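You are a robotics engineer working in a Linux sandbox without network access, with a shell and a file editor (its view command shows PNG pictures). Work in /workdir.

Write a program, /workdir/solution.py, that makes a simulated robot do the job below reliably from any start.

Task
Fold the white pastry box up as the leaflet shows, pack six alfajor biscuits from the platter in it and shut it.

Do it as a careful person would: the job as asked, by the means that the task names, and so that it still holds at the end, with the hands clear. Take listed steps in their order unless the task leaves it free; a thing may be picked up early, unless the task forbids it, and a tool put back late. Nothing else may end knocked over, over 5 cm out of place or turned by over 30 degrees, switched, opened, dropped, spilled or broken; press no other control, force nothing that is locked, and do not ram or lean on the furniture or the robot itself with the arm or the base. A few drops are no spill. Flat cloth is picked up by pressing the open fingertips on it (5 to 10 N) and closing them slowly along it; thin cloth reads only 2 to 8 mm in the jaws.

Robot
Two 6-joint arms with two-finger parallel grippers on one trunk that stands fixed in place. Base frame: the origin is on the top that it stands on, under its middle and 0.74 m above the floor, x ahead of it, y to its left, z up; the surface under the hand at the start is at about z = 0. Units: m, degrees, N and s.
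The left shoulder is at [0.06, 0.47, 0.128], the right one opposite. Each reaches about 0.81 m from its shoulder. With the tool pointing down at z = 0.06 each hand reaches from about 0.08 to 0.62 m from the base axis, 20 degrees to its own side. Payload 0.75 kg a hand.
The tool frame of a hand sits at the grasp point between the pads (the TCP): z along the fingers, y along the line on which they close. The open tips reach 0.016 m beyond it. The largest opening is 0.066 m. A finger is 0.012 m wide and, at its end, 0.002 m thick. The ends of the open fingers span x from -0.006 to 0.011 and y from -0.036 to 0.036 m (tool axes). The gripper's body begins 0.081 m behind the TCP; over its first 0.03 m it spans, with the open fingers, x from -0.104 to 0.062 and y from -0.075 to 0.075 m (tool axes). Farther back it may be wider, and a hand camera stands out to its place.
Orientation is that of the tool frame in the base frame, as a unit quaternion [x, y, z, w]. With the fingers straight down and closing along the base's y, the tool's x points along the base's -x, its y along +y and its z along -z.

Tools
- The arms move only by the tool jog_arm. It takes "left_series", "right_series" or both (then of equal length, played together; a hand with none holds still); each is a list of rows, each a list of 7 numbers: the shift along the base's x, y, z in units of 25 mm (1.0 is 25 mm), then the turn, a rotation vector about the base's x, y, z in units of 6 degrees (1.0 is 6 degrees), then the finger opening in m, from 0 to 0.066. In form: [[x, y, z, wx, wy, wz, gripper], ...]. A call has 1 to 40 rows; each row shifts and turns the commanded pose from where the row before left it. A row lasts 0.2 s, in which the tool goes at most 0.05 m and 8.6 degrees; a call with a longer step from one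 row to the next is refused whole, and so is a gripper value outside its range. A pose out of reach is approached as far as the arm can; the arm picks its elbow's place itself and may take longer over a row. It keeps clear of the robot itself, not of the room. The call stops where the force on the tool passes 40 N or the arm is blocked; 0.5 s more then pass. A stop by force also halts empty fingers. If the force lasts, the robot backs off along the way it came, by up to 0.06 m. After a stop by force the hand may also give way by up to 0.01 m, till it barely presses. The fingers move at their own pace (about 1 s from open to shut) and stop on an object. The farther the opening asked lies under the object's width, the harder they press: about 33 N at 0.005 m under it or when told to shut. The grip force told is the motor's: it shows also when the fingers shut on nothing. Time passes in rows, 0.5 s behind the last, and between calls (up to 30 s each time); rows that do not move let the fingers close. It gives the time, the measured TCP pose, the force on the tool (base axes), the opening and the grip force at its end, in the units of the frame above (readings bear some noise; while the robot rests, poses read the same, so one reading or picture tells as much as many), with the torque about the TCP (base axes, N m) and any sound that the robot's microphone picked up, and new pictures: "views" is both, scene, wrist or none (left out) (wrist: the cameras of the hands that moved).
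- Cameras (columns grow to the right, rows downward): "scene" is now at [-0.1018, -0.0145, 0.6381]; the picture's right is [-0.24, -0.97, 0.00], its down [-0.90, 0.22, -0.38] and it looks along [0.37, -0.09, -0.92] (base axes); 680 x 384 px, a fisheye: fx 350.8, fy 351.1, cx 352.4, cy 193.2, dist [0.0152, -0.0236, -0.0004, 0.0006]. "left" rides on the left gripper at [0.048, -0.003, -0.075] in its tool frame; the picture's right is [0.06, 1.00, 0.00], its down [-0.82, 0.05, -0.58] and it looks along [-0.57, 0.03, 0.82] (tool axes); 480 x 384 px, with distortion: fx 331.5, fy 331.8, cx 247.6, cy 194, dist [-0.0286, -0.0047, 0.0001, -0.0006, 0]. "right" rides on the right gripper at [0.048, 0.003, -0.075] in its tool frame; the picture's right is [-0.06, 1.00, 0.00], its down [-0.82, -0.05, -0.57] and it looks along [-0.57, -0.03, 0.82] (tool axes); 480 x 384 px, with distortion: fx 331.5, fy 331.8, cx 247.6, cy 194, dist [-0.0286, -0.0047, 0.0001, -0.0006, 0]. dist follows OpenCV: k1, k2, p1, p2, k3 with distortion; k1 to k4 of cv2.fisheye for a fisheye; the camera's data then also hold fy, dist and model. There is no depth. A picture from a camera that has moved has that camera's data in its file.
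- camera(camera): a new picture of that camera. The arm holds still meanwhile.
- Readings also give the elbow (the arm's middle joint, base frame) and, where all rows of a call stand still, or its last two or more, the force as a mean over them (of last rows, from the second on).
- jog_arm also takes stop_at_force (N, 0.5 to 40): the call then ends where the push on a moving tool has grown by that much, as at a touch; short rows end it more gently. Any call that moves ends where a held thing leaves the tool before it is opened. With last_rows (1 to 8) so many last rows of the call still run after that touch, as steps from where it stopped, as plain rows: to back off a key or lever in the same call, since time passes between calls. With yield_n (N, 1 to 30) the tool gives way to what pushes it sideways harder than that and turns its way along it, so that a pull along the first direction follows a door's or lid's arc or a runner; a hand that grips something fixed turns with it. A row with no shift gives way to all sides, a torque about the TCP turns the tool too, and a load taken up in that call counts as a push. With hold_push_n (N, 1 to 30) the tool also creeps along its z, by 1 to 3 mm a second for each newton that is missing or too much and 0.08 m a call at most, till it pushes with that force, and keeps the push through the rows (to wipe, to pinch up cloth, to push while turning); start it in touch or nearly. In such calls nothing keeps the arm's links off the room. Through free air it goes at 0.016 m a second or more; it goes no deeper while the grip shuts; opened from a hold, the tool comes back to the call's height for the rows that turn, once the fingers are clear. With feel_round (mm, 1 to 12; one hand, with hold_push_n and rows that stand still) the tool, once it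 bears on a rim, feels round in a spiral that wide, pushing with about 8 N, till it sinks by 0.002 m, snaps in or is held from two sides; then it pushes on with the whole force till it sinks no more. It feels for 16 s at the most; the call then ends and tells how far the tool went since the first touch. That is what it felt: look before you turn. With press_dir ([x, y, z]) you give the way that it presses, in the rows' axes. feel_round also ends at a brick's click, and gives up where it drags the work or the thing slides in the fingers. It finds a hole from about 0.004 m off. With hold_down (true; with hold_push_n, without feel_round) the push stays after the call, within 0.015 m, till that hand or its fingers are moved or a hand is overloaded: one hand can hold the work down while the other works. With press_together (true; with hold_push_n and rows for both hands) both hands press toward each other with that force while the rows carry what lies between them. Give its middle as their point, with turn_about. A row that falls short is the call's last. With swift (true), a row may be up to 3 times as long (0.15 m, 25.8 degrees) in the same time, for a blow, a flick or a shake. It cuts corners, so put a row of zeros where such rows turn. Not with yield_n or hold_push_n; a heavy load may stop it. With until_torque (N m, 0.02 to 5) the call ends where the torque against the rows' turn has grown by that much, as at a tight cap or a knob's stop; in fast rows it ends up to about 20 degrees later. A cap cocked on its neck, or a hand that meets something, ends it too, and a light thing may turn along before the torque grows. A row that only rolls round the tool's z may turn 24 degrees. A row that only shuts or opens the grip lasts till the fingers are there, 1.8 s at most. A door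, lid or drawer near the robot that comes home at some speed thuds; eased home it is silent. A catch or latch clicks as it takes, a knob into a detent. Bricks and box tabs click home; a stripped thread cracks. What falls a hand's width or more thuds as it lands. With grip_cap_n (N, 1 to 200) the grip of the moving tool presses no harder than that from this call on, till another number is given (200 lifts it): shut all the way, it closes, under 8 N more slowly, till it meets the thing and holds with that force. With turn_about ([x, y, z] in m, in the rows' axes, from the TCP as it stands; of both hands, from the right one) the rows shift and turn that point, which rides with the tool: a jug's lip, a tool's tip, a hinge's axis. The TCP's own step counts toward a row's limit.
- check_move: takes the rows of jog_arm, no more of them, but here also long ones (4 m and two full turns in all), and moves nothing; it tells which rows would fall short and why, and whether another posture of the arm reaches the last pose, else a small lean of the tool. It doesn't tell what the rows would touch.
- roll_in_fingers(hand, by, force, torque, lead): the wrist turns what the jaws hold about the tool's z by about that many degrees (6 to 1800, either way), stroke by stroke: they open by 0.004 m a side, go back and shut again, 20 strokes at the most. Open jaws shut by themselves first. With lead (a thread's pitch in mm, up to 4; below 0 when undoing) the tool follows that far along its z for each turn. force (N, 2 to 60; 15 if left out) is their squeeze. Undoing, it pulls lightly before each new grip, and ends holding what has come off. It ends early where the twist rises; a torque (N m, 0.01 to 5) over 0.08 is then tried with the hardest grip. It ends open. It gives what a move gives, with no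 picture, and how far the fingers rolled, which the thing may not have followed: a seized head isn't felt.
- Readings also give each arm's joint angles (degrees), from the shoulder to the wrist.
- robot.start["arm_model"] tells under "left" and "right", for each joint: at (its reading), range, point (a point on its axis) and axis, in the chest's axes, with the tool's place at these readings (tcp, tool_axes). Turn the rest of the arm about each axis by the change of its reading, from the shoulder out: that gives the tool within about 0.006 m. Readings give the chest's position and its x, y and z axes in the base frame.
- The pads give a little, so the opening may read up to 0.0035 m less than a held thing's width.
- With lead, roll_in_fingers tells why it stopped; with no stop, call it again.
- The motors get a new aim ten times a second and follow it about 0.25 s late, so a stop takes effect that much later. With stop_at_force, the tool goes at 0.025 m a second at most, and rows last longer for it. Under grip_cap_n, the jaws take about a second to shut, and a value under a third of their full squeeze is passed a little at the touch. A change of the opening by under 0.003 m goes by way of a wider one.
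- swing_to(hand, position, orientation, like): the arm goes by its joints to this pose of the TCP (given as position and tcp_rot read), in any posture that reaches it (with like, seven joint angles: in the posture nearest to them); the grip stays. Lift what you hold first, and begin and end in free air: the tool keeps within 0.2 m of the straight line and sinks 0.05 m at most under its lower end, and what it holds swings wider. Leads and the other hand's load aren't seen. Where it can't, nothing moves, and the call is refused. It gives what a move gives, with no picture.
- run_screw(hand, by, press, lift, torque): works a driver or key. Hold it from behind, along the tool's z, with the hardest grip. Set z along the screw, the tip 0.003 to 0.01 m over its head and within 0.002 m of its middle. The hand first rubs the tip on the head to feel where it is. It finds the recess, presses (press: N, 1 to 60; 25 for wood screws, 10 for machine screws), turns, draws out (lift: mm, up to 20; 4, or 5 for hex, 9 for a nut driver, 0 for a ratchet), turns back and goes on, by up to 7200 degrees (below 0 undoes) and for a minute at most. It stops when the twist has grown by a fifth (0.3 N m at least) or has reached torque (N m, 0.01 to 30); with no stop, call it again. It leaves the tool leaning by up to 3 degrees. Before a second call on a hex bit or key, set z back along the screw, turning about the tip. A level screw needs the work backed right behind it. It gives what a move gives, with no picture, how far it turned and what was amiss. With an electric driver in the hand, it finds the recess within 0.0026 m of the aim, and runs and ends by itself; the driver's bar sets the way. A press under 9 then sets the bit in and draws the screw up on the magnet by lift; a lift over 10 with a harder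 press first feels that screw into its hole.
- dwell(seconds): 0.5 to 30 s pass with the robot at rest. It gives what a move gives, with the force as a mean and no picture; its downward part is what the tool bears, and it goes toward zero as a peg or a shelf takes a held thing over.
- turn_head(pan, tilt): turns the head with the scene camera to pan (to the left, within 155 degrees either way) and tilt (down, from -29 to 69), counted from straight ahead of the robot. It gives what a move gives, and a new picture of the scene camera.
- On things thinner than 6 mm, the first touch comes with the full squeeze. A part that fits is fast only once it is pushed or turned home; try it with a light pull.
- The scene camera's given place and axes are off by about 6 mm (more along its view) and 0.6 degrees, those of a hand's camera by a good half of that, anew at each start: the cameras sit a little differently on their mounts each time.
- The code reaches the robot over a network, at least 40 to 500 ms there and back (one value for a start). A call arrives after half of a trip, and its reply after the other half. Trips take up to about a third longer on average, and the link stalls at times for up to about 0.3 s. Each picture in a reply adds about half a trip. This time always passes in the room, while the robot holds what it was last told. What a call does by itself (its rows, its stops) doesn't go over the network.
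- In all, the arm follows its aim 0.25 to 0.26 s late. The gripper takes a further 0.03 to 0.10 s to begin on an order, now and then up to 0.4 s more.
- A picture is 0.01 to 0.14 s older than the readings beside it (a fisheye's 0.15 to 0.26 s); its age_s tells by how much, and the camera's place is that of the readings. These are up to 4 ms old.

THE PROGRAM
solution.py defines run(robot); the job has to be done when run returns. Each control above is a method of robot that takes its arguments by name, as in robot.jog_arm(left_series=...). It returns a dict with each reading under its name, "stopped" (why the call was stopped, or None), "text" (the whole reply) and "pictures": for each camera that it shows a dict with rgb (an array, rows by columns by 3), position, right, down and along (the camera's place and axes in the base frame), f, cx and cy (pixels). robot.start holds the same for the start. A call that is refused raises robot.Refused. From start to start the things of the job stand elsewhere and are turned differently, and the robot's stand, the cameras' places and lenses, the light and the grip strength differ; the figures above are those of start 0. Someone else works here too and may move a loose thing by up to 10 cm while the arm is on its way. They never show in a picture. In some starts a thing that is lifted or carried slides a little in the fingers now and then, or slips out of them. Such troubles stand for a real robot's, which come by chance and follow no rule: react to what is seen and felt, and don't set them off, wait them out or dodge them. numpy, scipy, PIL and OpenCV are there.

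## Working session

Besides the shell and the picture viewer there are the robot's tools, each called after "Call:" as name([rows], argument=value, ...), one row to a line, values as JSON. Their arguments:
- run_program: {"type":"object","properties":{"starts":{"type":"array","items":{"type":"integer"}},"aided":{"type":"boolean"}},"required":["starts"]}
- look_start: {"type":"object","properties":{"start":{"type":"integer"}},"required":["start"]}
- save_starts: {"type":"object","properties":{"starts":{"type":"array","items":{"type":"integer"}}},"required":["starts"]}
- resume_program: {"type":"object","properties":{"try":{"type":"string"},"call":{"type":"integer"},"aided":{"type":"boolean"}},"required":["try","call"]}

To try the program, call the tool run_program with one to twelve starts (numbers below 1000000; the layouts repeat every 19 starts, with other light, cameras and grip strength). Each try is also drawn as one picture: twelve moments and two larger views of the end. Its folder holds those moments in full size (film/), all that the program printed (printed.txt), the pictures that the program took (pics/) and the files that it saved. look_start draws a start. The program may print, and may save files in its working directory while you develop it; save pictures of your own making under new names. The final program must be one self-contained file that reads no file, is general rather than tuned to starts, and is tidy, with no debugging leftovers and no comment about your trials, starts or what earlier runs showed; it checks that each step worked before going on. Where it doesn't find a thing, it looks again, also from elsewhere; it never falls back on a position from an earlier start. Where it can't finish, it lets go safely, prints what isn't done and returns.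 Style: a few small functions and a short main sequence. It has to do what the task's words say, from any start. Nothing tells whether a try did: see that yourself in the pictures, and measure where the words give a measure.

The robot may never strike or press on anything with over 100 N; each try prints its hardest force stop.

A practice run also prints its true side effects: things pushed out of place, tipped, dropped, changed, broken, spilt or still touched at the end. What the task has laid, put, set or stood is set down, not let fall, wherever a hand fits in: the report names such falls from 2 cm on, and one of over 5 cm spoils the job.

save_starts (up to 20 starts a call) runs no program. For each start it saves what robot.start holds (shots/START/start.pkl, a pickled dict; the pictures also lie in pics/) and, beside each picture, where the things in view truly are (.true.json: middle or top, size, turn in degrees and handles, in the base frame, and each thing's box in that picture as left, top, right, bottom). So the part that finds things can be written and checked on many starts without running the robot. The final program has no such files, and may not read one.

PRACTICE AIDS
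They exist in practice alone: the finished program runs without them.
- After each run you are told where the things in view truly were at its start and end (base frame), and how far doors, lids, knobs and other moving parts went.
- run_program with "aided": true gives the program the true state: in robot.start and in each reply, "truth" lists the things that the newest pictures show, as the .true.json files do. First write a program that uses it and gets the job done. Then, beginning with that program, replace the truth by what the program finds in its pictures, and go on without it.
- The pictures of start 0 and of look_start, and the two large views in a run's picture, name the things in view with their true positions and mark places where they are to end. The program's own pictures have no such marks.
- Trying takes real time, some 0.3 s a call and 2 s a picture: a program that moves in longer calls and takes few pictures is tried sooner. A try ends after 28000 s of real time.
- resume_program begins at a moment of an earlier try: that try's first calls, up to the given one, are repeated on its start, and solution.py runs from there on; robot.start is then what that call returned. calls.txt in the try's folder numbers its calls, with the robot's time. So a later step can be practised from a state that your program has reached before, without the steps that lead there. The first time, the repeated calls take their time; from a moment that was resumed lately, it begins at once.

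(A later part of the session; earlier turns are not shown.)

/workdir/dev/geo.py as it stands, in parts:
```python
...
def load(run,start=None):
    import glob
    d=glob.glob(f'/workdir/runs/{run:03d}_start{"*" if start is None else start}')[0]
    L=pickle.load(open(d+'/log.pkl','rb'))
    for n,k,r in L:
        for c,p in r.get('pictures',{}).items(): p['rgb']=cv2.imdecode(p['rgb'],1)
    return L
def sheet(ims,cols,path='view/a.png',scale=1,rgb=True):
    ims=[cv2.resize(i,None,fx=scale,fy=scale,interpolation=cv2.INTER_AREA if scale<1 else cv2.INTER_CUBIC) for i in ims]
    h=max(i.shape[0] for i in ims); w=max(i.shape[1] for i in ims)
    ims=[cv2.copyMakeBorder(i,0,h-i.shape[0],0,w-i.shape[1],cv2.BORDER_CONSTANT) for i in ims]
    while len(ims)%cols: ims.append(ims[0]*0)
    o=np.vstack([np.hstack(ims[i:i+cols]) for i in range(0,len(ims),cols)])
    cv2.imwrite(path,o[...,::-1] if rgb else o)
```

View /workdir/runs/041_start12/film.png

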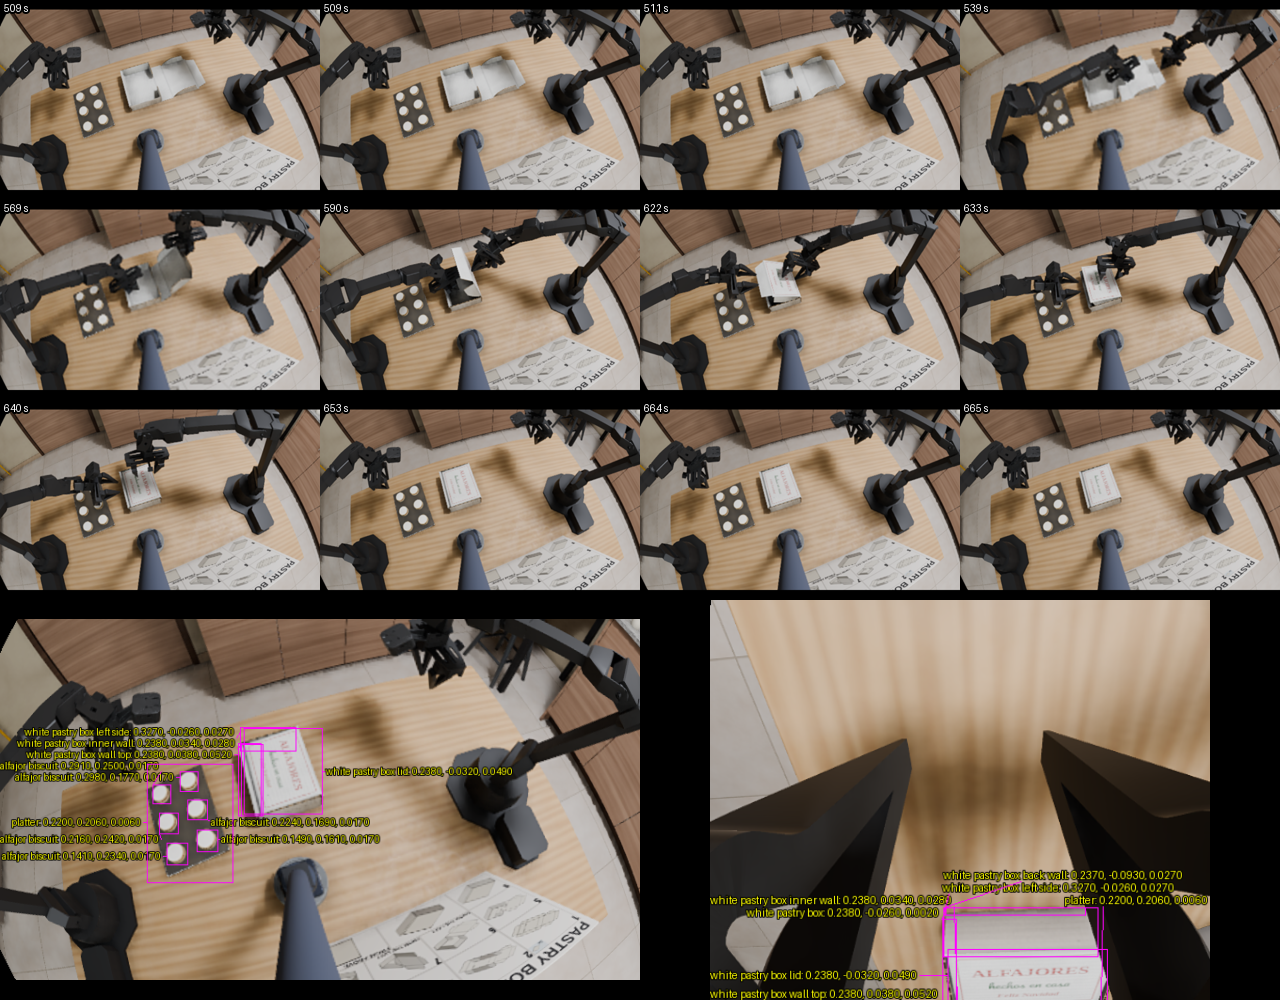

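```bash
cd /workdir; cp dev/ops.py dev/ops_v1.py; cp dev/ops2.py dev/ops2_v1.py; python3 -c "
import sys; sys.path.insert(0,'dev')
import geo,pickle
ims=[pickle.load(open(f'shots/{s}/start.pkl','rb'))['pictures']['scene']['rgb'] for s in (0,1,3,4,5,7,8,13,14,16,17,18)]
geo.sheet(ims,3,scale=.85)
"; cat dev/fit1.py dev/fing.py
```

```text
import sys; sys.path.insert(0,'dev')
from fit0 import *; from kin import *
L=load(6); X=pickle.load(open('dev/X6.pkl','rb'))
D=[(c_,p,r) for n,k,r in L[1:] for c_,p in r.get('pictures',{}).items() if c_!='scene']
names='iw_y tab_y tab0 tab1 tab2 tab3 iw_x0 iw_x1 fw_y fw_x ear_x0 fe_y fe_cx fe_cy ear_x1 side_x be_cy be_cx be_y bw_x bw_y lid_x w0y w1x w1y w2x w2y w3x w3y w4y w5y fl_x0 fl_x1 fl_y s0 s1 s2 s3'.split()
v0=np.array([-169.4,-172.4,31,33,65,67,84,85,-116.5,89,91,-121.6,126,-101,137,139.4,100,127,119.2,88,117,85,120,103,131,117,148,127,170,214,231,80,70,281.3,31,67,-61.5,-57.5])
def shape(v):
    g=type('g',(),dict(zip(names,v)))
    half=np.array([(0,g.iw_y),(g.tab0,g.iw_y),(g.tab1,g.tab_y),(g.tab2,g.tab_y),(g.tab3,g.iw_y),(g.iw_x0,g.iw_y),(g.iw_x1,-123.4),(g.iw_x1,g.fw_y),(g.fw_x,g.fw_y),(g.fw_x,-66.5),(g.ear_x0,-66.5),(g.ear_x0,g.fe_y),(g.fe_cx,g.fe_y),(g.ear_x1,g.fe_cy),(g.ear_x1,-63.2),(g.side_x,-63.2),(g.side_x,63.2),(g.ear_x1,63.2),(g.ear_x1,g.be_cy),(g.be_cx,g.be_y),(g.ear_x0,g.be_y),(g.ear_x0,66.5),(g.bw_x,66.5),(g.bw_x,g.bw_y),(g.lid_x,g.bw_y),(g.lid_x,g.w0y),(g.w1x,g.w1y),(g.w2x,g.w2y),(g.w3x,g.w3y),(g.w3x,g.w4y),(g.lid_x,g.w5y),(g.lid_x,239.3),(g.fl_x0,239.3),(g.fl_x1,g.fl_y),(0,g.fl_y)])
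    slot=np.array([(g.s0,g.s2),(g.s1,g.s2),(g.s1,g.s3),(g.s0,g.s3)])
    return half,slot
def cam(c_,p,r,x):
    side=1 if c_=='left' else -1; q=from_reading(side,r[c_+'_joint angles'])
    a,A=fk(side,q); b,B=fk(side,q+x[:6]); o=dict(p)
    o['position']=b+B@(A.T@(p['position']-a)+x[6:9]); M=B@Rot.from_rotvec(x[9:12]).as_matrix()@A.T
    for k in('right','down','along'): o[k]=M@p[k]
    return o
for c_,p,r in D: prep(p)
n=len(D); nv=len(v0)
def cams(x): return [moved(cam(c_,p,r,x[nv+(c_=='left')*12:][:12]),x[nv+24+6*i:][:6]) for i,(c_,p,r) in enumerate(D)]
x=np.r_[v0,np.zeros(24+6*n)]
C=[moved(p,xx) for (c_,p,r),xx in zip(D,X)]
from scipy.sparse import lil_matrix
for rad in (8,7,5,3,2.5):
    P,N,I=samples(edges(*shape(x[:nv])),4); M=[match(p,q,P,N,rad) for (c_,p,r),q in zip(D,C)]
    def res(x):
        E=np.array(edges(*shape(x[:nv]))); e=E[I[:,0].astype(int)]; w=W(e[:,0]+I[:,1:]*(e[:,1]-e[:,0]))
        o=[((project(q,w[ok])-m[ok])*nn[ok]).sum(1) for q,(ok,m,nn) in zip(cams(x),M)]
        o=np.concatenate(o); global last; last=o; o=o*wt
        sv=np.array([.05 if k in('tab_y','side_x','fl_y') else 3 for k in names])
        return np.r_[o,(x[:nv]-v0)/sv,x[nv:nv+24]/np.tile([.03]*6+[.003]*3+[.006]*3,2),x[nv+24:]/np.tile([.002]*3+[.01]*3,n)]
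    if rad==8:
        for k,s in ((0,-1),(12,1)): x[nv+k+5]=np.radians(3.3 if s<0 else -2.1)
    wt=1
    for it in range(5):
        if it or rad<8: res(x); wt=1/np.sqrt(1+(last/(rad/4))**2)
        r0=res(x); J=np.array([(res(x+np.eye(len(x))[i]*1e-6)-r0)/1e-6 for i in range(len(x))]).T
        x=x-np.linalg.lstsq(J,r0,rcond=None)[0]
    C=cams(x); print(rad,np.median(abs(res(x))))
print(dict(zip(names,x[:nv].round(1).tolist())))
for k in (0,12): y=x[nv+k:][:12]; print(np.degrees(y[:6]),y[6:9]*1000,np.degrees(y[9:]))
for i,((c_,p,r),q) in enumerate(zip(D,C)):
    y=x[nv+24+6*i:][:6]; R=Rot.from_quat(r[c_+'_tcp_rot']).as_matrix()
    d=np.array(r[c_+'_position'])-p['position']; tip=y[:3]+np.cross(y[3:],d)
    A=np.array([p[k] for k in('right','down','along')]); B=np.array([q[k] for k in('right','down','along')])
    print(c_,'resid tcp',tip*1000,np.degrees(y[3:]),'total',(q['position']+B.T@A@d-r[c_+'_position'])*1000,r[c_+'_wrist_force'])
pickle.dump([{k:v for k,v in q.items() if k not in('rgb','g','w','fm')} for q in C],open('dev/C6.pkl','wb'))
import sys; sys.path.insert(0,'dev')
from geo import *; from kin import *
from scipy.optimize import least_squares
np.set_printoptions(suppress=True,linewidth=200,precision=2)
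def corners(rgb):
    g=cv2.resize(cv2.GaussianBlur(rgb.astype(np.float32).mean(2),(0,0),.6),None,fx=4,fy=4,interpolation=cv2.INTER_CUBIC)
    out=[]
    for s,x0 in ((1,70),(-1,320)):
        w=g[80*4:200*4,x0*4:(x0+130)*4]; t=(np.percentile(w,12)+np.percentile(w,60))/2
        n,lab,st,_=cv2.connectedComponentsWithStats((w<t).astype(np.uint8)); k=1+st[1:,4].argmax()
        c=max(cv2.findContours((lab==k).astype(np.uint8),0,1)[0],key=len)[:,0].astype(float); c=(c+.5)/4-.5+[x0,80]
        a=c[(c@[s*.7,-1]).argmax()]; b=c[(c@[s,.12]).argmax()]
        da=np.linalg.norm(c-a,axis=1); db=np.linalg.norm(c-b,axis=1); l=np.linalg.norm(a-b)
        def line(m):
            q=c[m]; u=np.linalg.svd(q-q.mean(0))[2][1]; return np.r_[u,-u@q.mean(0)]
        l0=line((da>8)&(da<40)&((c-a)@[s,0]<-7)&(c[:,1]<a[1]+22)); l1=line((da>4)&(db>4)&(da+db<l+2)); l2=line((db>5)&(db<45)&(c[:,1]>b[1]+3)&(abs(c[:,0]-b[0])<.7*(c[:,1]-b[1])))
        for m in (l0,l2): v=np.cross(m,l1); out.append(v[:2]/v[2])
    return np.array(out)
if __name__=='__main__':
    D=[]
    for s in range(19):
        d=pickle.load(open(f'shots/{s}/start.pkl','rb'))
        for n in ('left','right'):
            p=dict(d['pictures'][n]); sg=1 if n=='left' else -1
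            p.update(position=np.array([.048,-.003*sg,-.0745]),right=np.array([.0595*sg,.9982,0]),along=np.array([-.5735,.0342*sg,.8185])); p['down']=np.cross(p['along'],p['right'])
            try: c=corners(p['rgb'])
            except Exception as e: print(s,n,'fail'); continue
            if 24<np.linalg.norm(c[0]-c[1])<36 and 24<np.linalg.norm(c[2]-c[3])<36: D.append((s,n,p,c))
    def pts(x): return np.array([[x[1],-x[3],x[2]],[x[0],-33,x[2]],[x[1],x[3],x[2]],[x[0],33,x[2]]])/1000
    def cam(p,y):
        q=dict(p); q['position']=p['position']+y[:3]/1000; R=Rot.from_rotvec(y[3:6],degrees=True).as_matrix()
        for k in('right','down','along'): q[k]=R@p[k]
        return q
    def res(x): return np.concatenate([np.r_[(project(cam(p,x[4+6*i:][:6]),pts(x))-c).ravel()/.3,x[4+6*i:][:6]/[2,2,2,.25,.25,.25]] for i,(s,n,p,c) in enumerate(D)])
    r=least_squares(res,np.r_[-4,8,16,33,np.zeros(6*len(D))],loss='soft_l1'); print(len(D),r.x[:4]); Y=r.x[4:].reshape(-1,6)
    print(Y.std(0),r.fun.reshape(len(D),-1)[:,:8].std(0)*.3)
    for (s,n,p,c),y in zip(D,Y):
        if s in(0,1,12): print(s,n,y,c.ravel())
```

View /workdir/view/a.png

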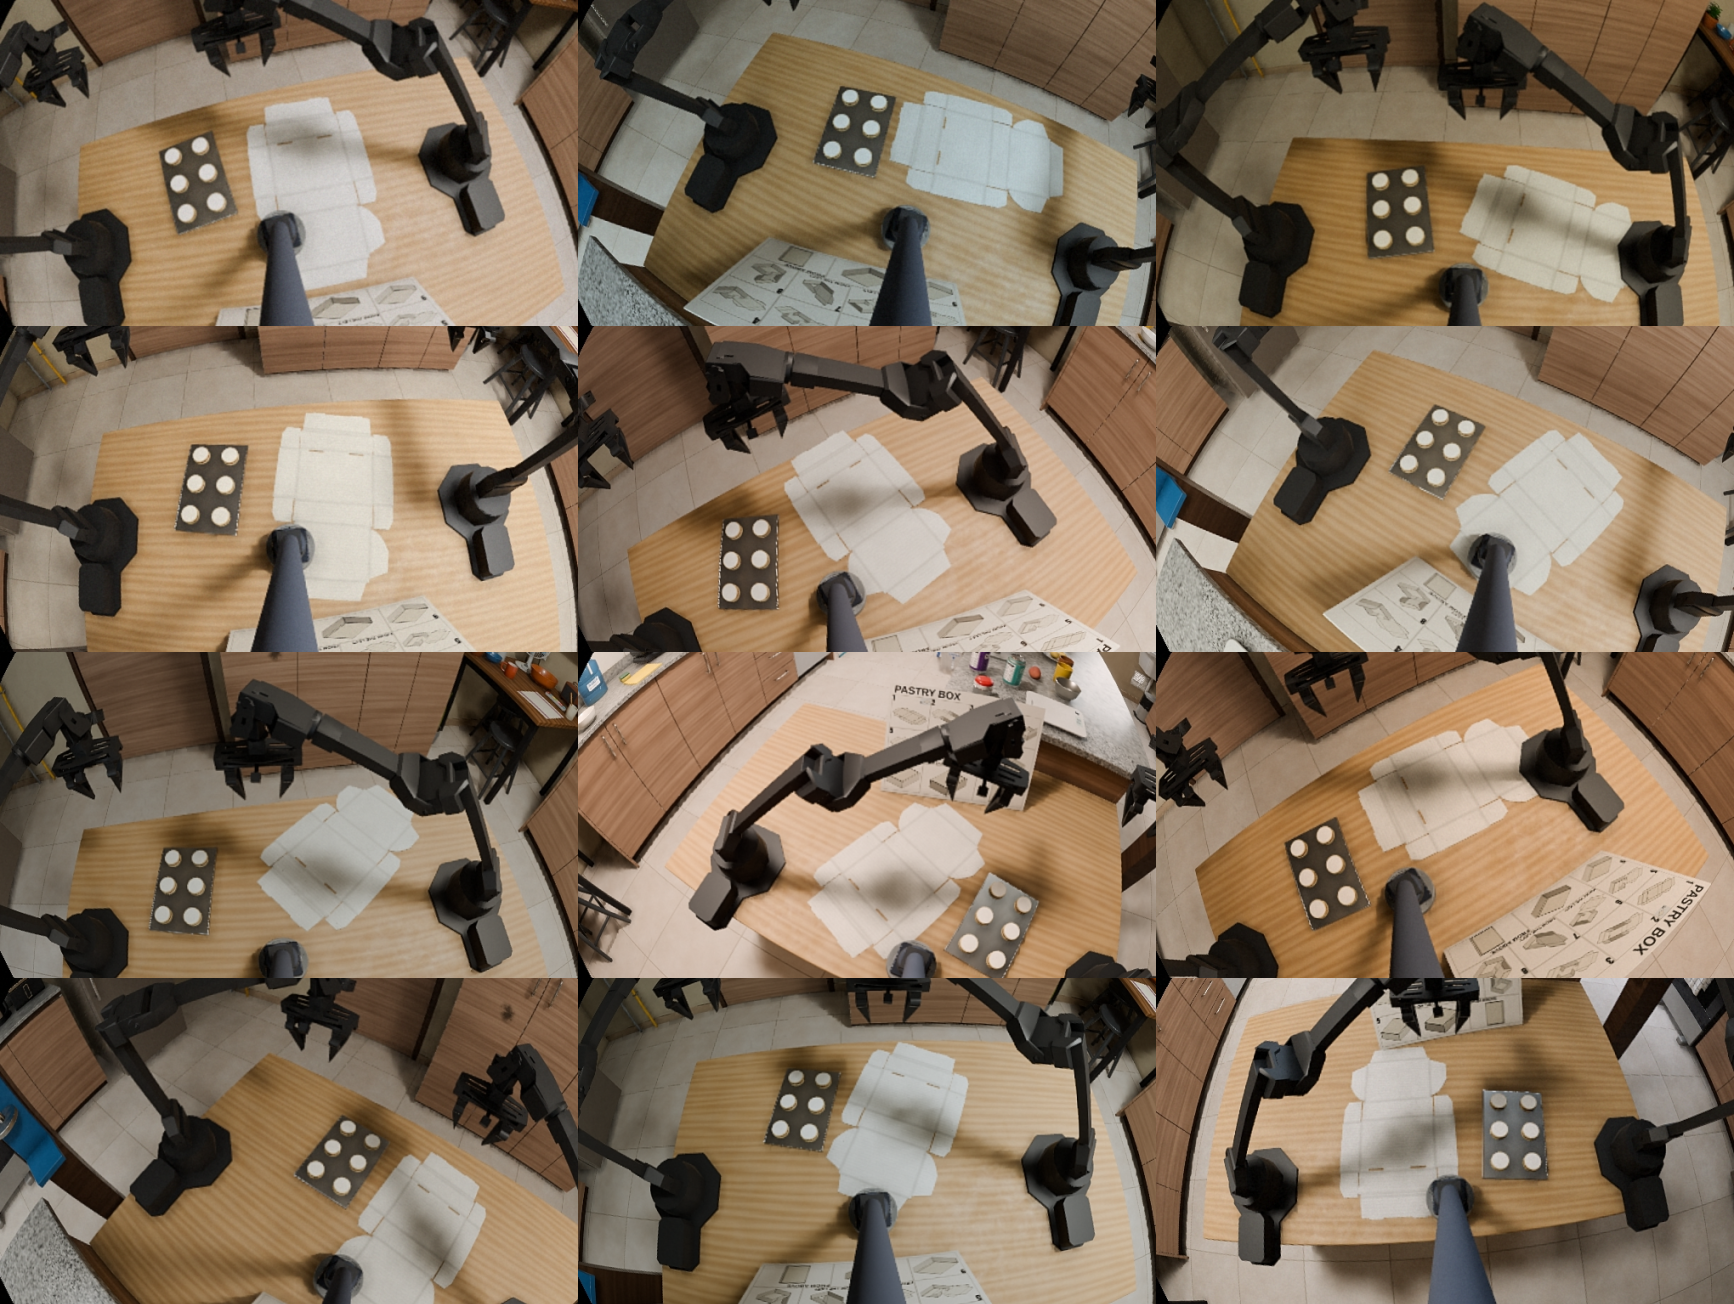

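```bash
cd /workdir; ls; ls dev; wc -l dev/*.py; cat dev/core.py
```

```text
__pycache__
dev
pics
runs
shots
solution.py
start0
view
C6.pkl
X6.pkl
box.py
chk.py
core.py
core_old.py
dyn.py
dyn2.py
dyn3.py
e1.py
e10.py
e11.py
e12.py
e13.py
e2.py
e3.py
e4.py
e5.py
e6.py
e7.py
e8.py
e9.py
fake.py
fing.py
fit0.py
fit1.py
geo.py
kin.py
lib0.py
logwrap.py
mk.sh
ops.py
ops2.py
ops2_v1.py
ops_v1.py
sheet.py
show.sh
stiff.py
   37 dev/box.py
   46 dev/chk.py
   97 dev/core.py
   91 dev/core_old.py
   13 dev/dyn.py
   40 dev/dyn2.py
   25 dev/dyn3.py
   29 dev/e1.py
    9 dev/e10.py
    7 dev/e11.py
   11 dev/e12.py
    7 dev/e13.py
   45 dev/e2.py
   38 dev/e3.py
   34 dev/e4.py
   38 dev/e5.py
   19 dev/e6.py
    7 dev/e7.py
    6 dev/e8.py
    6 dev/e9.py
   28 dev/fake.py
   38 dev/fing.py
   64 dev/fit0.py
   47 dev/fit1.py
   31 dev/geo.py
   25 dev/kin.py
   29 dev/lib0.py
   23 dev/logwrap.py
  148 dev/ops.py
   68 dev/ops2.py
   68 dev/ops2_v1.py
  148 dev/ops_v1.py
   18 dev/sheet.py
   20 dev/stiff.py
 1360 total
import numpy as np, cv2, time
from scipy.spatial.transform import Rotation as Rot
import os
FAKE='FAKE' in os.environ
_TXT=[]
def say(*a): _TXT.append(' '.join(str(x) for x in a))
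np.set_printoptions(suppress=True,linewidth=250,precision=1)
def unit(v):
    v=np.asarray(v,float); return v/np.linalg.norm(v)
def rx(a): c,s=np.cos(a),np.sin(a); return np.array([[1,0,0],[0,c,-s],[0,s,c]])
def ry(a): c,s=np.cos(a),np.sin(a); return np.array([[c,0,s],[0,1,0],[-s,0,c]])
def rz(a): c,s=np.cos(a),np.sin(a); return np.array([[c,-s,0],[s,c,0],[0,0,1]])
def frame(z,y):
    z=unit(z); y=np.asarray(y,float); y=unit(y-z*(y@z)); return np.column_stack([np.cross(y,z),y,z])
def rotvec(R): return Rot.from_matrix(R).as_rotvec()
def turn(v): return Rot.from_rotvec(v).as_matrix()
TOOL=np.array([[0,0,1.],[0,1,0],[-1,0,0]])
def chain(side,q):
    "mm"
    s=np.array([60,470.*side,128]); R0=rz(q[0]); R1=R0@ry(q[1]); R2=R1@ry(q[2]); R3=R2@rx(q[3]); R4=R3@ry(q[4]); R5=R4@rx(q[5])
    e=s+R1@[59.55,0,300]; w=e+R2[:,0]*300
    return w+R5[:,0]*200,R5@TOOL,np.array([s,s,e,w,w,w]),np.array([R0[:,2],R0[:,1],R0[:,1],R2[:,0],R3[:,1],R4[:,0]])
def fk(side,q): return chain(side,q)[:2]
def jac(side,q):
    p,R,P,A=chain(side,q); return np.vstack([np.cross(A,p-P).T,A.T])
def ik(side,p,R,near):
    w=p-200*R[:,2]-[60,470*side,128]; q0=np.arctan2(w[1],w[0]); r=np.hypot(w[0],w[1]); d=np.hypot(r,w[2]); U=np.hypot(59.55,300)
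    if d>U+300-4: raise ValueError(f'out of reach {p} {d}')
    q1=np.arctan2(r,w[2])-np.arccos((U*U+d*d-300**2)/(2*U*d))-np.arctan2(59.55,300)
    q2=np.pi/2-np.arccos((U*U+300**2-d*d)/(2*U*300))+np.arctan2(59.55,300)
    M=(rz(q0)@ry(q1+q2)).T@R@TOOL.T
    q=np.array([q0,q1,q2,np.arctan2(M[1,0],-M[2,0]),np.arccos(np.clip(M[0,0],-1,1)),np.arctan2(M[0,1],M[0,2])])
    return q
def sag(side,q):
    p,R,P,A=chain(side,q); t=np.zeros(6)
    for c,m,last in ((P[1]+(P[2]-P[1])*.65,.8,1),(P[2]+(P[3]-P[2])*.53,.65,2),(p+R@[-12,0,-125],.9,5)):
        t[:last+1]+=(A*np.cross(c-P,[0,0,-9.81e-3*m])).sum(1)[:last+1]
    return np.radians(t*[0,.148,.1,0,0,0]),np.radians([.15,.544,.327,.124,.207,.11]+abs(t)*[0,.076,.022,0,0,0])
TIP=np.array([4,0,16.])
GIVE=np.radians([.32,.21,.15,.42,.45,.8])
def to(p=None,R=None,g=None,f=(0,0,0),n=1): return p,R,g,np.array(f,float),n
class Arm:
    def __init__(s,robot,name):
        s.name=name; s.side=1 if name=='left' else -1; s.off=np.zeros(6); s.g=66.
        s.read(robot.start); s.anchor(); s.cmd_pose=fk(s.side,s.qm-sag(s.side,s.qm)[0])
    def read(s,r):
        n=s.name; s.qm=ik(s.side,np.array(r[n+'_position'])*1000,Rot.from_quat(r[n+'_tcp_rot']).as_matrix(),None)
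        s.force=np.array(r[n+'_wrist_force']); s.width=r[n+'_grip_width']*1000
    def anchor(s):
        s.q=s.qm+s.off; s.cmd_pose=fk(s.side,s.qm); s.h=np.zeros(6); s.load=np.zeros(6); s.bias=np.zeros(6); s.f=np.zeros(3)
    def pose(s,true=False):
        p,R=fk(s.side,s.qm+s.off if true else s.q); return p+R@TIP,R
    def aim(s,p,R,g,f):
        q=ik(s.side,p-R@TIP,R,s.q); dr,fr=sag(s.side,q); _,_,P,A=chain(s.side,q)
        load=GIVE*(np.cross(A,p-P)@f)/1000
        s.h=np.clip(s.h-8*(q+load-s.q-s.load),-fr,fr); s.load=load; s.q=q; s.g=g; s.f=f
        a,A=fk(s.side,q-s.off-s.h-dr+load); a=a-s.bias[:3]; A=turn(-s.bias[3:])@A
        row=np.r_[(a-s.cmd_pose[0])/25,np.degrees(rotvec(A@s.cmd_pose[1].T))/6,g/1000]; s.cmd_pose=a,A
        return row
    def line(s,*wps,v=25,w=5.5):
        p0,R0=s.pose(); g0=s.g; f0=s.f; path=[]
        for p,R,g,f,n in wps:
            p,R,g=[b if a is None else a for a,b in zip((p,R,g),(p0,R0,g0))]; p=np.asarray(p,float); rv=rotvec(R@R0.T)
            n=int(np.ceil(max(n,np.linalg.norm(p-p0)/v,np.degrees(np.linalg.norm(rv))/w,np.linalg.norm(f-f0)/8)))
            path+=[(p0+(p-p0)*t,turn(rv*t)@R0,g0+(g-g0)*t,f0+(f-f0)*t) for t in np.arange(1,n+1)/n]; p0,R0,g0,f0=p,R,g,f
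        return path
class Rig:
    def __init__(s,robot):
        s.robot=robot; s.L=Arm(robot,'left'); s.R=Arm(robot,'right'); s.last=robot.start
    def play(s,paths,learn=(),tag='',views=None,**k):
        n=max(len(p) for p in paths.values())
        if check(s,paths,bool(learn)).get('hands',(99,))[0]<1.5 and not FAKE: raise RuntimeError('hands collide')
        full={a:paths.get(a) or a.line(to(f=a.f)) for a in (s.L,s.R)}; i=0; bad=None
        while i<n and not bad:
            rows=[]; index=[]
            while i<n and len(rows)<36:
                row=np.array([a.aim(*p[min(i,len(p)-1)]) for a,p in full.items()])
                m=int(max(np.linalg.norm(row[:,:3],axis=1).max()/1.95,np.linalg.norm(row[:,3:6],axis=1).max()/1.4))+1
                row[:,:6]/=m; rows+=[row]*m; index+=[i]*m; i+=1
            r=s.last=s.robot.jog_arm(**{a.name+'_series':[x[j].tolist() for x in rows] for j,a in enumerate(full)},**k,**({'views':views} if views and i>=n else {}))
            bad=r['stopped'] or [x for x in r if 'reach' in x]
            for a in full:
                a.read(r)
                if bad: a.cmd_pose=fk(a.side,a.qm)
            if bad and 'left the tool' in bad: say('   ',bad); i=index[int(bad.split()[3])-1]; bad=None
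        for a in paths:
            p,R=a.pose(); t,T=a.pose(True)
            say(f"{len(_W.log)-1} t{r['time']:.0f} {tag} {a.name[0]}",p.round().astype(int),'e',t-p,'F',a.force.round().astype(int),'g',round(a.width,1),bad or '',*[v for k_,v in r.items() if 'sound' in k_ or 'hear' in k_])
            if a in learn and not bad:
                if np.linalg.norm(t-p)<9: a.bias+=.7*jac(a.side,a.q)@(a.qm+a.off-a.q)
                else: a.cmd_pose=a.cmd_pose[0]+t-T@TIP-p+R@TIP,T@R.T@a.cmd_pose[1]
        if hasattr(s,'box'): s.box.truth(r); _TXT[-1]+=s.box.news()
        if bad:
            for a in full: a.anchor()
            raise RuntimeError(bad)
        return r
    def go(s,a,*wps,v=25,w=5.5,free=False,**k): return s.play({a:a.line(*wps,v=v,w=w)},learn=(a,) if free else (),**k)
```

```bash
cd /workdir; cat dev/box.py; cat dev/ops.py
```

```text
sn=lambda a:np.sin(np.radians(a)); cs=lambda a:np.cos(np.radians(a))
UP=np.array([0,0,1.])
# name: parent, hinge point, outward direction
PANELS={'front wall':(None,(0,-66.5),(0,-1)),'wall top':('front wall',(0,-116.5),(0,-1)),'inner wall':('wall top',(0,-123.4),(0,-1)),
 'back wall':(None,(0,66.8),(0,1)),'lid':('back wall',(0,116.8),(0,1)),'lid flap':('lid',(0,239.3),(0,1))}
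for _n,_s in (('left',-1),('right',1)):
    PANELS[_n+' side']=(None,(89*_s,0),(_s,0)); PANELS[_n+' front ear']=(_n+' side',(115*_s,-63.2),(0,-1)); PANELS[_n+' back ear']=(_n+' side',(115*_s,63.2),(0,1))
    PANELS[_n+' lid wing']=('lid',(85*_s,185),(_s,0))
class Box:
    def __init__(s): s.c=np.zeros(3); s.yaw=0.; s.ang=dict.fromkeys(PANELS,0.)
    @property
    def B(s): return rz(np.radians(s.yaw))
    def W(s,*p): return s.c+s.B@np.array(p,float).ravel()
    def tf(s,n):
        if n is None: return s.B,s.c
        par,h,o=PANELS[n]; R,t=s.tf(par); h=np.array([*h,1.5]); Q=turn(np.cross([*o,0],UP)*np.radians(s.ang[n]))
        return R@Q,t+R@(h-Q@h)
    def truth(s,r):
        T={x['name'][17:]:x for x in r.get('truth',[]) if x['name'].startswith('white pastry box')}
        for n,x in T.items():
            if 'now' in x: s.ang[n]=x['now']
        if 'lid' in T and 'back wall' not in T and T['lid']['pivot'][2]<.047: s.ang['back wall']=round(np.degrees(np.arcsin((T['lid']['pivot'][2]*1000-1.5)/50)))
        A=[];Bq=[]; b=Box(); b.ang=s.ang
        if '' in T: A.append([0,0]); Bq.append(T['']['centre'][:2]); s.tilt=T['']['tilt']
        for n,x in T.items():
            if n in PANELS and 'wing' not in n and 'ear' not in n and (PANELS[n][0] is None or x['pivot'][2]<.003):
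                R,t=b.tf(n); A.append((R@[*PANELS[n][1],1.5]+t)[:2]); Bq.append(x['pivot'][:2])
        if len(A)<2: return
        A=np.array(A)@[1,1j]; Bq=np.array(Bq)@[1000,1000j]; a=np.angle(((Bq-Bq.mean())*(A-A.mean()).conj()).sum())
        c=Bq.mean()-A.mean()*np.exp(1j*a); s.c=np.array([c.real,c.imag,0]); s.yaw=np.degrees(a)%360
    def __str__(s):
        ab=lambda n:''.join(w[0] for w in n.split()).upper()
        return f"   B {s.c[0]:.0f} {s.c[1]:.0f} {s.yaw:.1f} "+(f"tilt{s.tilt} " if getattr(s,"tilt",0) else "")+' '.join(f'{ab(n)}={a}' for n,a in s.ang.items() if abs(a)>.6)
    def news(s):
        now={'c':f'B {s.c[0]:.0f} {s.c[1]:.0f} {s.yaw:.0f}','t':f'tilt{getattr(s,"tilt",0)}',**{n:''.join(w[0] for w in n.split()).upper()+f'={a:.0f}' for n,a in s.ang.items()}}
        old=getattr(s,'_old',now); s._old=now
        return ' | '+' '.join(v for k,v in now.items() if v.replace('-0','0')!=old[k].replace('-0','0'))
FLIP=np.diag([-1,-1,1])
class Job(Rig):
    def ori(s,d,tilt,y,lump):
        "tool leaning by tilt, pointing along d (box axes), closing along y, camera lump toward lump"
        T=frame(unit([*d,0])*sn(tilt)-UP*cs(tilt),[*y,0])
        return s.box.B@(T if T[:,0]@[*lump,0]<0 else T@FLIP)
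    def way(s,a): return 1 if a is s.F else -1
    def other(s,a): return s.F if a is s.K else s.K
    def swing(s,a,p0,p1,T,g):
        T0=a.pose()[1]; p0,p1=np.array(p0,float),np.array(p1,float); q0,q1=[ik(a.side,p-R@TIP,R,None) for p,R in ((p0,T0),(p1,T))]
        n=int(max(np.linalg.norm(p1-p0)/32,np.degrees(np.linalg.norm(rotvec(T@T0.T)))/7,np.degrees(abs(q1-q0).max())/7.5))+1
        return [to(p0+(p1-p0)*t,fk(a.side,q0+(q1-q0)*t)[1],g) for t in np.arange(1,n+1)/n]
    def over(s,a,p,T,g,z=72):
        "by way of height z to p"
        q=a.pose()[0]
        s.go(a,*([to(n=2)] if a.f.any() else []),to(q+[0,0,6],n=2),to([q[0],q[1],max(z,q[2])]),*s.swing(a,[q[0],q[1],max(z,q[2])],[p[0],p[1],max(z,p[2])],T,g),to(p,n=4),free=True,v=35,w=8)
    def hold(s,a,x,y,force=20,lean=25,g=40,z=3,aside=0):
        W=s.box.W; H=s.ori((-.4*aside,s.way(a)),lean,(0,1),(aside,0)) if aside else s.ori((0,s.way(a)),lean,(1,0),(0,s.way(a)))
        p=W(x,y,z); s.over(a,p+7*UP,H,g,z=68); s.go(a,to(p,n=2),to(f=(0,0,-force)),tag='hold')
    def up(s,a,z=72):
        p=a.pose()[0]; s.go(a,*([to(n=2)] if a.f.any() else []),to([p[0],p[1],max(z,p[2])]),free=True)
    def away(s,a):
        s.over(a,[280,240 if a is s.F else -370,150],s.ori((0,s.way(a)),0,(1,0),(0,s.way(a))),40,z=max(72,a.pose()[0][2]))
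    def drag(s,a,c,yaw,at=(0,0),g=60,force=14):
        X=s.box; s.hold(a,*at,force=force,lean=10,g=g); T=a.pose()[1]; Q=rz(np.radians(yaw))
        s.go(a,to(np.array([*c,0])+Q@[*at,3],Q@X.B.T@T,f=(0,0,-force)),v=12,w=4,tag='drag')
        X.c=np.array([*c,0.]); X.yaw=yaw; X.truth(s.last); s.up(a)
    def hinge(s,n,along=0):
        "point on the hinge of panel n, its outward and upward directions when unfolded"
        par,h,o=PANELS[n]; R,t=s.box.tf(par); o=np.array([*o,0.])
        return R@(np.array([*h,1.5])+along*abs(np.cross(o,UP)))+t,R@o,R[:,2]
    def peel(s,a,n,L,P,M,top,lump,along=0,tilt=12,brace=.5,g=66):
        h,o,u=s.hinge(n,along); d=-(s.box.B.T@o)[:2]; T=s.ori(d,tilt,d,lump); mid=T[:,1]*np.sign(-T[:,1]@o)*g/2; b=s.other(a); f0=b.f
        at=lambda r,z:h+o*r+u*(z-1.5)+mid
        s.over(a,at(L+7,7),T,g)
        s.go(a,to(at(L+5,0),f=-3*u,n=2),to(at(L,0),f=-3*u,n=2))
        s.play({a:a.line(to(f=-o*P-u*8,n=4)),b:b.line(to(f=f0+o*P*brace,n=4))},tag=f'push {P}')
        s.go(a,*[to(at(L*cs(b),L*sn(b)),f=-o*(P*cs(b)+M*sn(b))+u*(M*cs(b)-P*sn(b))) for b in np.linspace(0,top,5)[1:]],tag='peel'); s.box.ang[n]=s.box.ang[n] if not FAKE else 6
        s.play({a:a.line(to(n=4),to(at(L+10,L*sn(top)))),b:b.line(to(f=f0,n=4))},tag='rel')
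    def arc(s,n,T,along=0,pad=(5.75,2)):
        h,o,u=s.hinge(n,along)
        def at(b,r,F=0,gap=0,T=T):
            nrm=u*cs(b)-o*sn(b)
            return to(h+r*(o*cs(b)+u*sn(b))-nrm*(1.5+gap+abs(nrm@T[:,:2])@pad),T,0,f=F*nrm)
        return at
    def fold(s,a,n,L,T,top,F=6,along=0):
        h,o,u=s.hinge(n,along); at=s.arc(n,T,along); r=L-9
        s.over(a,h+o*(L+10)+5*u,T,0)
        s.go(a,to(h+o*(L+6)-u,f=-2*u,n=2),to(h+o*(L-4)-u,f=-2*u-3*o,n=2),tag='under')
        s.go(a,*[at(b,L-min(9,2+b/3),F) for b in range(15,91,15)],tag='90')
        s.go(a,*[at(b,r,np.interp(b,[130,150,175],[F,12,16]))[:4]+(4 if b>130 and 'side' in n else 1,) for b in np.arange(top,90,-6)[::-1]],tag=f'{top}')
        s.go(a,*[at(b,r-3,gap=3) for b in np.linspace(top,top*.45,8)[1:]],tag='back')
        s.box.ang[n]=.547*min(172,top)-4.4
        if 'side' in n: s.box.ang.update({n[:-4]+e+' ear':-35 for e in ('front','back')})
        s.box.truth(s.last)
    def ear(s,a,n,top=168):
        side=np.sign(PANELS[n][1][0]); w=s.way(a); X=s.box; sd=n.split()[0]+' side'
        def T(b):
            d=[-side*np.interp(b,[-40,20,45,110],[0,17,17,0]),np.interp(b,[-40,45],[20,25]) if w>0 else -np.interp(b,[-40,45,90,140],[3,15,15,3])]
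            return s.ori(d,np.hypot(*d),(0,1),(side if w<0 else -1,0))
        at=lambda b,**k:s.arc(n,None,along=side*np.interp(b,[-40,20,90],[3,-12,-9]))(b,np.interp(b,[-40,30],[40,49]),**{'T':T(b),**k})
        s.over(a,at(-80)[0],T(-80),0)
        s.go(a,*[at(b,F=2) for b in np.linspace(-60,60,9)],tag=n)
        s.go(a,*[at(b,F=2) for b in np.linspace(60,top,9)[1:]],tag=n)
        s.go(a,*[at(b,gap=3,T=T(180)) for b in np.linspace(top,80,6)[1:]],tag='back')
        X.ang[n]=.547*top-4.4; X.truth(s.last)
    def nudge(s):
        A={s.K:s.arc('left side',s.ori((1,0),15,(0,1),(-1,0))),s.F:s.arc('right side',s.ori((-1,1.5),20,(0,1),(-1,0)))}
        for a,at in A.items(): p,T=at(62,42,gap=11)[:2]; s.over(a,p,T,0)
        s.play({a:a.line(*[at(b,38,2) for b in (70,78,86,93,93)]) for a,at in A.items()},tag='nudge')
        s.play({a:a.line(*[at(b,38,gap=2) for b in (88,80,70)]) for a,at in A.items()},tag='back')
    def curl(s,a,P,top):
        h,o,u=s.hinge('front wall',-15); dr=lambda b:o*cs(b)+u*sn(b); V=lambda y,z:h+o*y+u*(z-1.5)
        def pad(p,tilt=12,g=66,f=(0,0,0),n=1): return to(p+dr(180-tilt)*g/2,s.ori((0,1),tilt,(0,1),(1,0)),g,f,n)
        def at(f,w,P,M): return pad(V(0,0)+50*dr(f)+6.9*dr(f+w)+46.1*dr(f+2*w),f=-P*dr(f+2*w)+M*dr(f+2*w+90))
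        s.over(a,*pad(V(110,7))[:3])
        s.go(a,pad(V(108,0),f=-3*u,n=2),pad(V(103,0),f=-3*u,n=2),at(0,0,P,-8)[:4]+(4,),tag=f'push {P}')
        s.go(a,*[at(min(8,t),t,P*min(1,20/t),4) for t in (4,8,13,18,23,28,top)],tag='curl')
        s.go(a,pad(V(100,55),n=3),pad(V(114,30),20),pad(V(110,6),25,n=3),tag='rel')
        s.go(a,pad(V(90,7),25,n=3),*[pad(h+r*dr(b),25,g,3*dr(b+90)) for b,r,g in ((8,82,66),(14,78,66),(22,76,66),(32,76,60),(44,76,52),(56,76,44),(68,76,36),(80,76,36))],tag='lift')
        s.go(a,*[pad(h+r*dr(b),25,36) for b,r in ((65,78),(50,84),(42,100),(42,125))],tag='rel')
        s.box.ang.update({'front wall':30,'wall top':15,'inner wall':15}); s.box.truth(s.last)
    def roll(s):
        a=s.F; h,o,u=s.hinge('front wall',15); V=lambda v:-o*v[0]+u*v[1]; dr=lambda b:np.array([-cs(b),sn(b)])
        def at(b,T,g,tilt,F,r=34,wall=None):
            n=dr(b+T+90); y=dr(180-tilt); I=50*dr(b)+6.9*dr(b+T/2)+r*dr(b+T)-n*(1.5+2*max(0,n@y))
            if g is None: g=(I[0]+1.5)/cs(tilt)
            f=F*n if T<=90 else np.array([2,F*n[1]-2])
            return to(h+V(I-y*g/2),s.ori((0,1),tilt,(0,1),(1,0)),g,f=V(f))
        s.go(a,at(45,0,0,25,0,r=70)[:4]+(4,),at(18,0,0,25,0,r=58),free=True)
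        s.go(a,*[at(b,0,0,25,3,r=r) for b,r in ((22,35),(30,22),(42,22),(54,22),(66,24),(78,28),(90,30))],tag='wall')
        s.go(a,at(90,0,52,25,3,r=30)[:4]+(5,),tag='open')
        s.go(a,*[at(90,T,56,25,7,r=36) for T in range(10,91,10)],tag='T90')
        for T,tilt,F in ((105,22,10),(120,18,14),(135,14,17),(150,10,20),(165,6,24),(180,3,0)): s.go(a,at(90,T,None,tilt,F,r=39)[:4]+(2,),tag=f'T{T}')
        s.go(a,to(g=3,f=-o*2-u*2,n=3),tag='pinch',views='both')
        s.go(a,to(g=30,n=4),tag='open'); s.up(a)
    def home(s):
        a=s.F; W=s.box.W
        s.over(a,W(0,-61,66),s.ori((0,1),12,(1,0),(0,1)),0)
        s.go(a,to(W(0,-61,54),n=3),to(f=-12*UP,n=3),tag='press'); s.go(a,to(f=-24*UP,n=3),tag='press'); s.up(a)
    def carry(s,c,yaw):
        a=s.F; X=s.box; T=s.ori((0,1),4,(0,1),(1,0)); p=np.array([0,-63,24.]); Q=rz(np.radians(yaw))
        s.over(a,X.W(p),T,40); s.go(a,to(g=3,n=5),tag='grip')
        s.go(a,to(np.array([*c,0])+Q@p,Q@X.B.T@T),v=15,w=4,tag='carry'); s.go(a,to(g=40,n=4)); X.c=np.array([*c,0.]); X.yaw=yaw; s.up(a)
    def look(s):
        s.box.truth(s.robot.camera(camera='scene')); say(s.box)
def setup(robot):
    G=Job(robot); L,R=G.L,G.R; X=G.box=Box(); G.F,G.K=L,R
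    R.off=np.radians([-0.67,-0.25,0.56,0.89,0.02,2.36]); L.off=np.radians([0.24,-0.19,-0.36,-1.17,0.41,-1.66])
    for a in (L,R): a.q=a.qm+a.off
    X.truth(robot.start); X.truth(robot.turn_head(pan=-20,tilt=66))
    return G,X,X.W,L,R
def sides(G,top):
    F,K,X=G.F,G.K,G.box
    for s,n in ((-1,'left side'),(1,'right side')):
        G.hold(F,-44*s,-15,g=30)
        for P in (18,20,22):
            G.peel(K,n,50.4,P,4,26,(0,-1),along=5)
            if X.ang[n]>4 or FAKE: break
        else: raise RuntimeError('no lift')
        G.fold(K,n,50.4,G.ori((-s,0),20,(1,0),(0,-1)),top,along=35)
        G.away(K)
    G.away(F); G.look()
def ears(G):
    for a,w in ((G.K,'back'),(G.F,'front')):
        b=G.other(a)
        for s,n in ((-1,'left'),(1,'right')):
            G.hold(b,-50*s,-40 if b is G.F else 22,force=16,g=0,aside=-s,lean=33 if b is G.F else 17)
            G.ear(a,f'{n} {w} ear'); G.away(a)
        G.away(b); G.look()
def front(G):
    F,K,X=G.F,G.K,G.box
    G.hold(K,-42,8,lean=25,g=0,aside=-1)
    G.curl(F,14,34); G.roll(); G.away(F); G.away(K); G.look()
def wings(G):
    F,K,X=G.F,G.K,G.box
    for s,n in ((-1,'left lid wing'),(1,'right lid wing')):
        G.hold(F,-20*s,165,g=24,lean=35,force=22)
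        for P in (18,20,22):
            G.peel(K,n,41.7,P,5,28,(0,-1),along=5)
            if X.ang[n]>4 or FAKE: break
        else: raise RuntimeError('no lift')
        G.fold(K,n,41.7,G.ori((-s,0),20,(1,0),(0,-1)),176,along=20); G.away(K)
    n='lid flap'; G.hold(F,0,165,g=24,lean=32,force=26)
    for P in (18,20,22):
        G.peel(K,n,42,P,5,30,(-1,0),tilt=22,g=30)
        if X.ang[n]>4 or FAKE: break
    G.fold(K,n,42,G.ori((0,-1),24,(0,1),(-1,0)),102); G.away(K); G.away(F); G.look()
```

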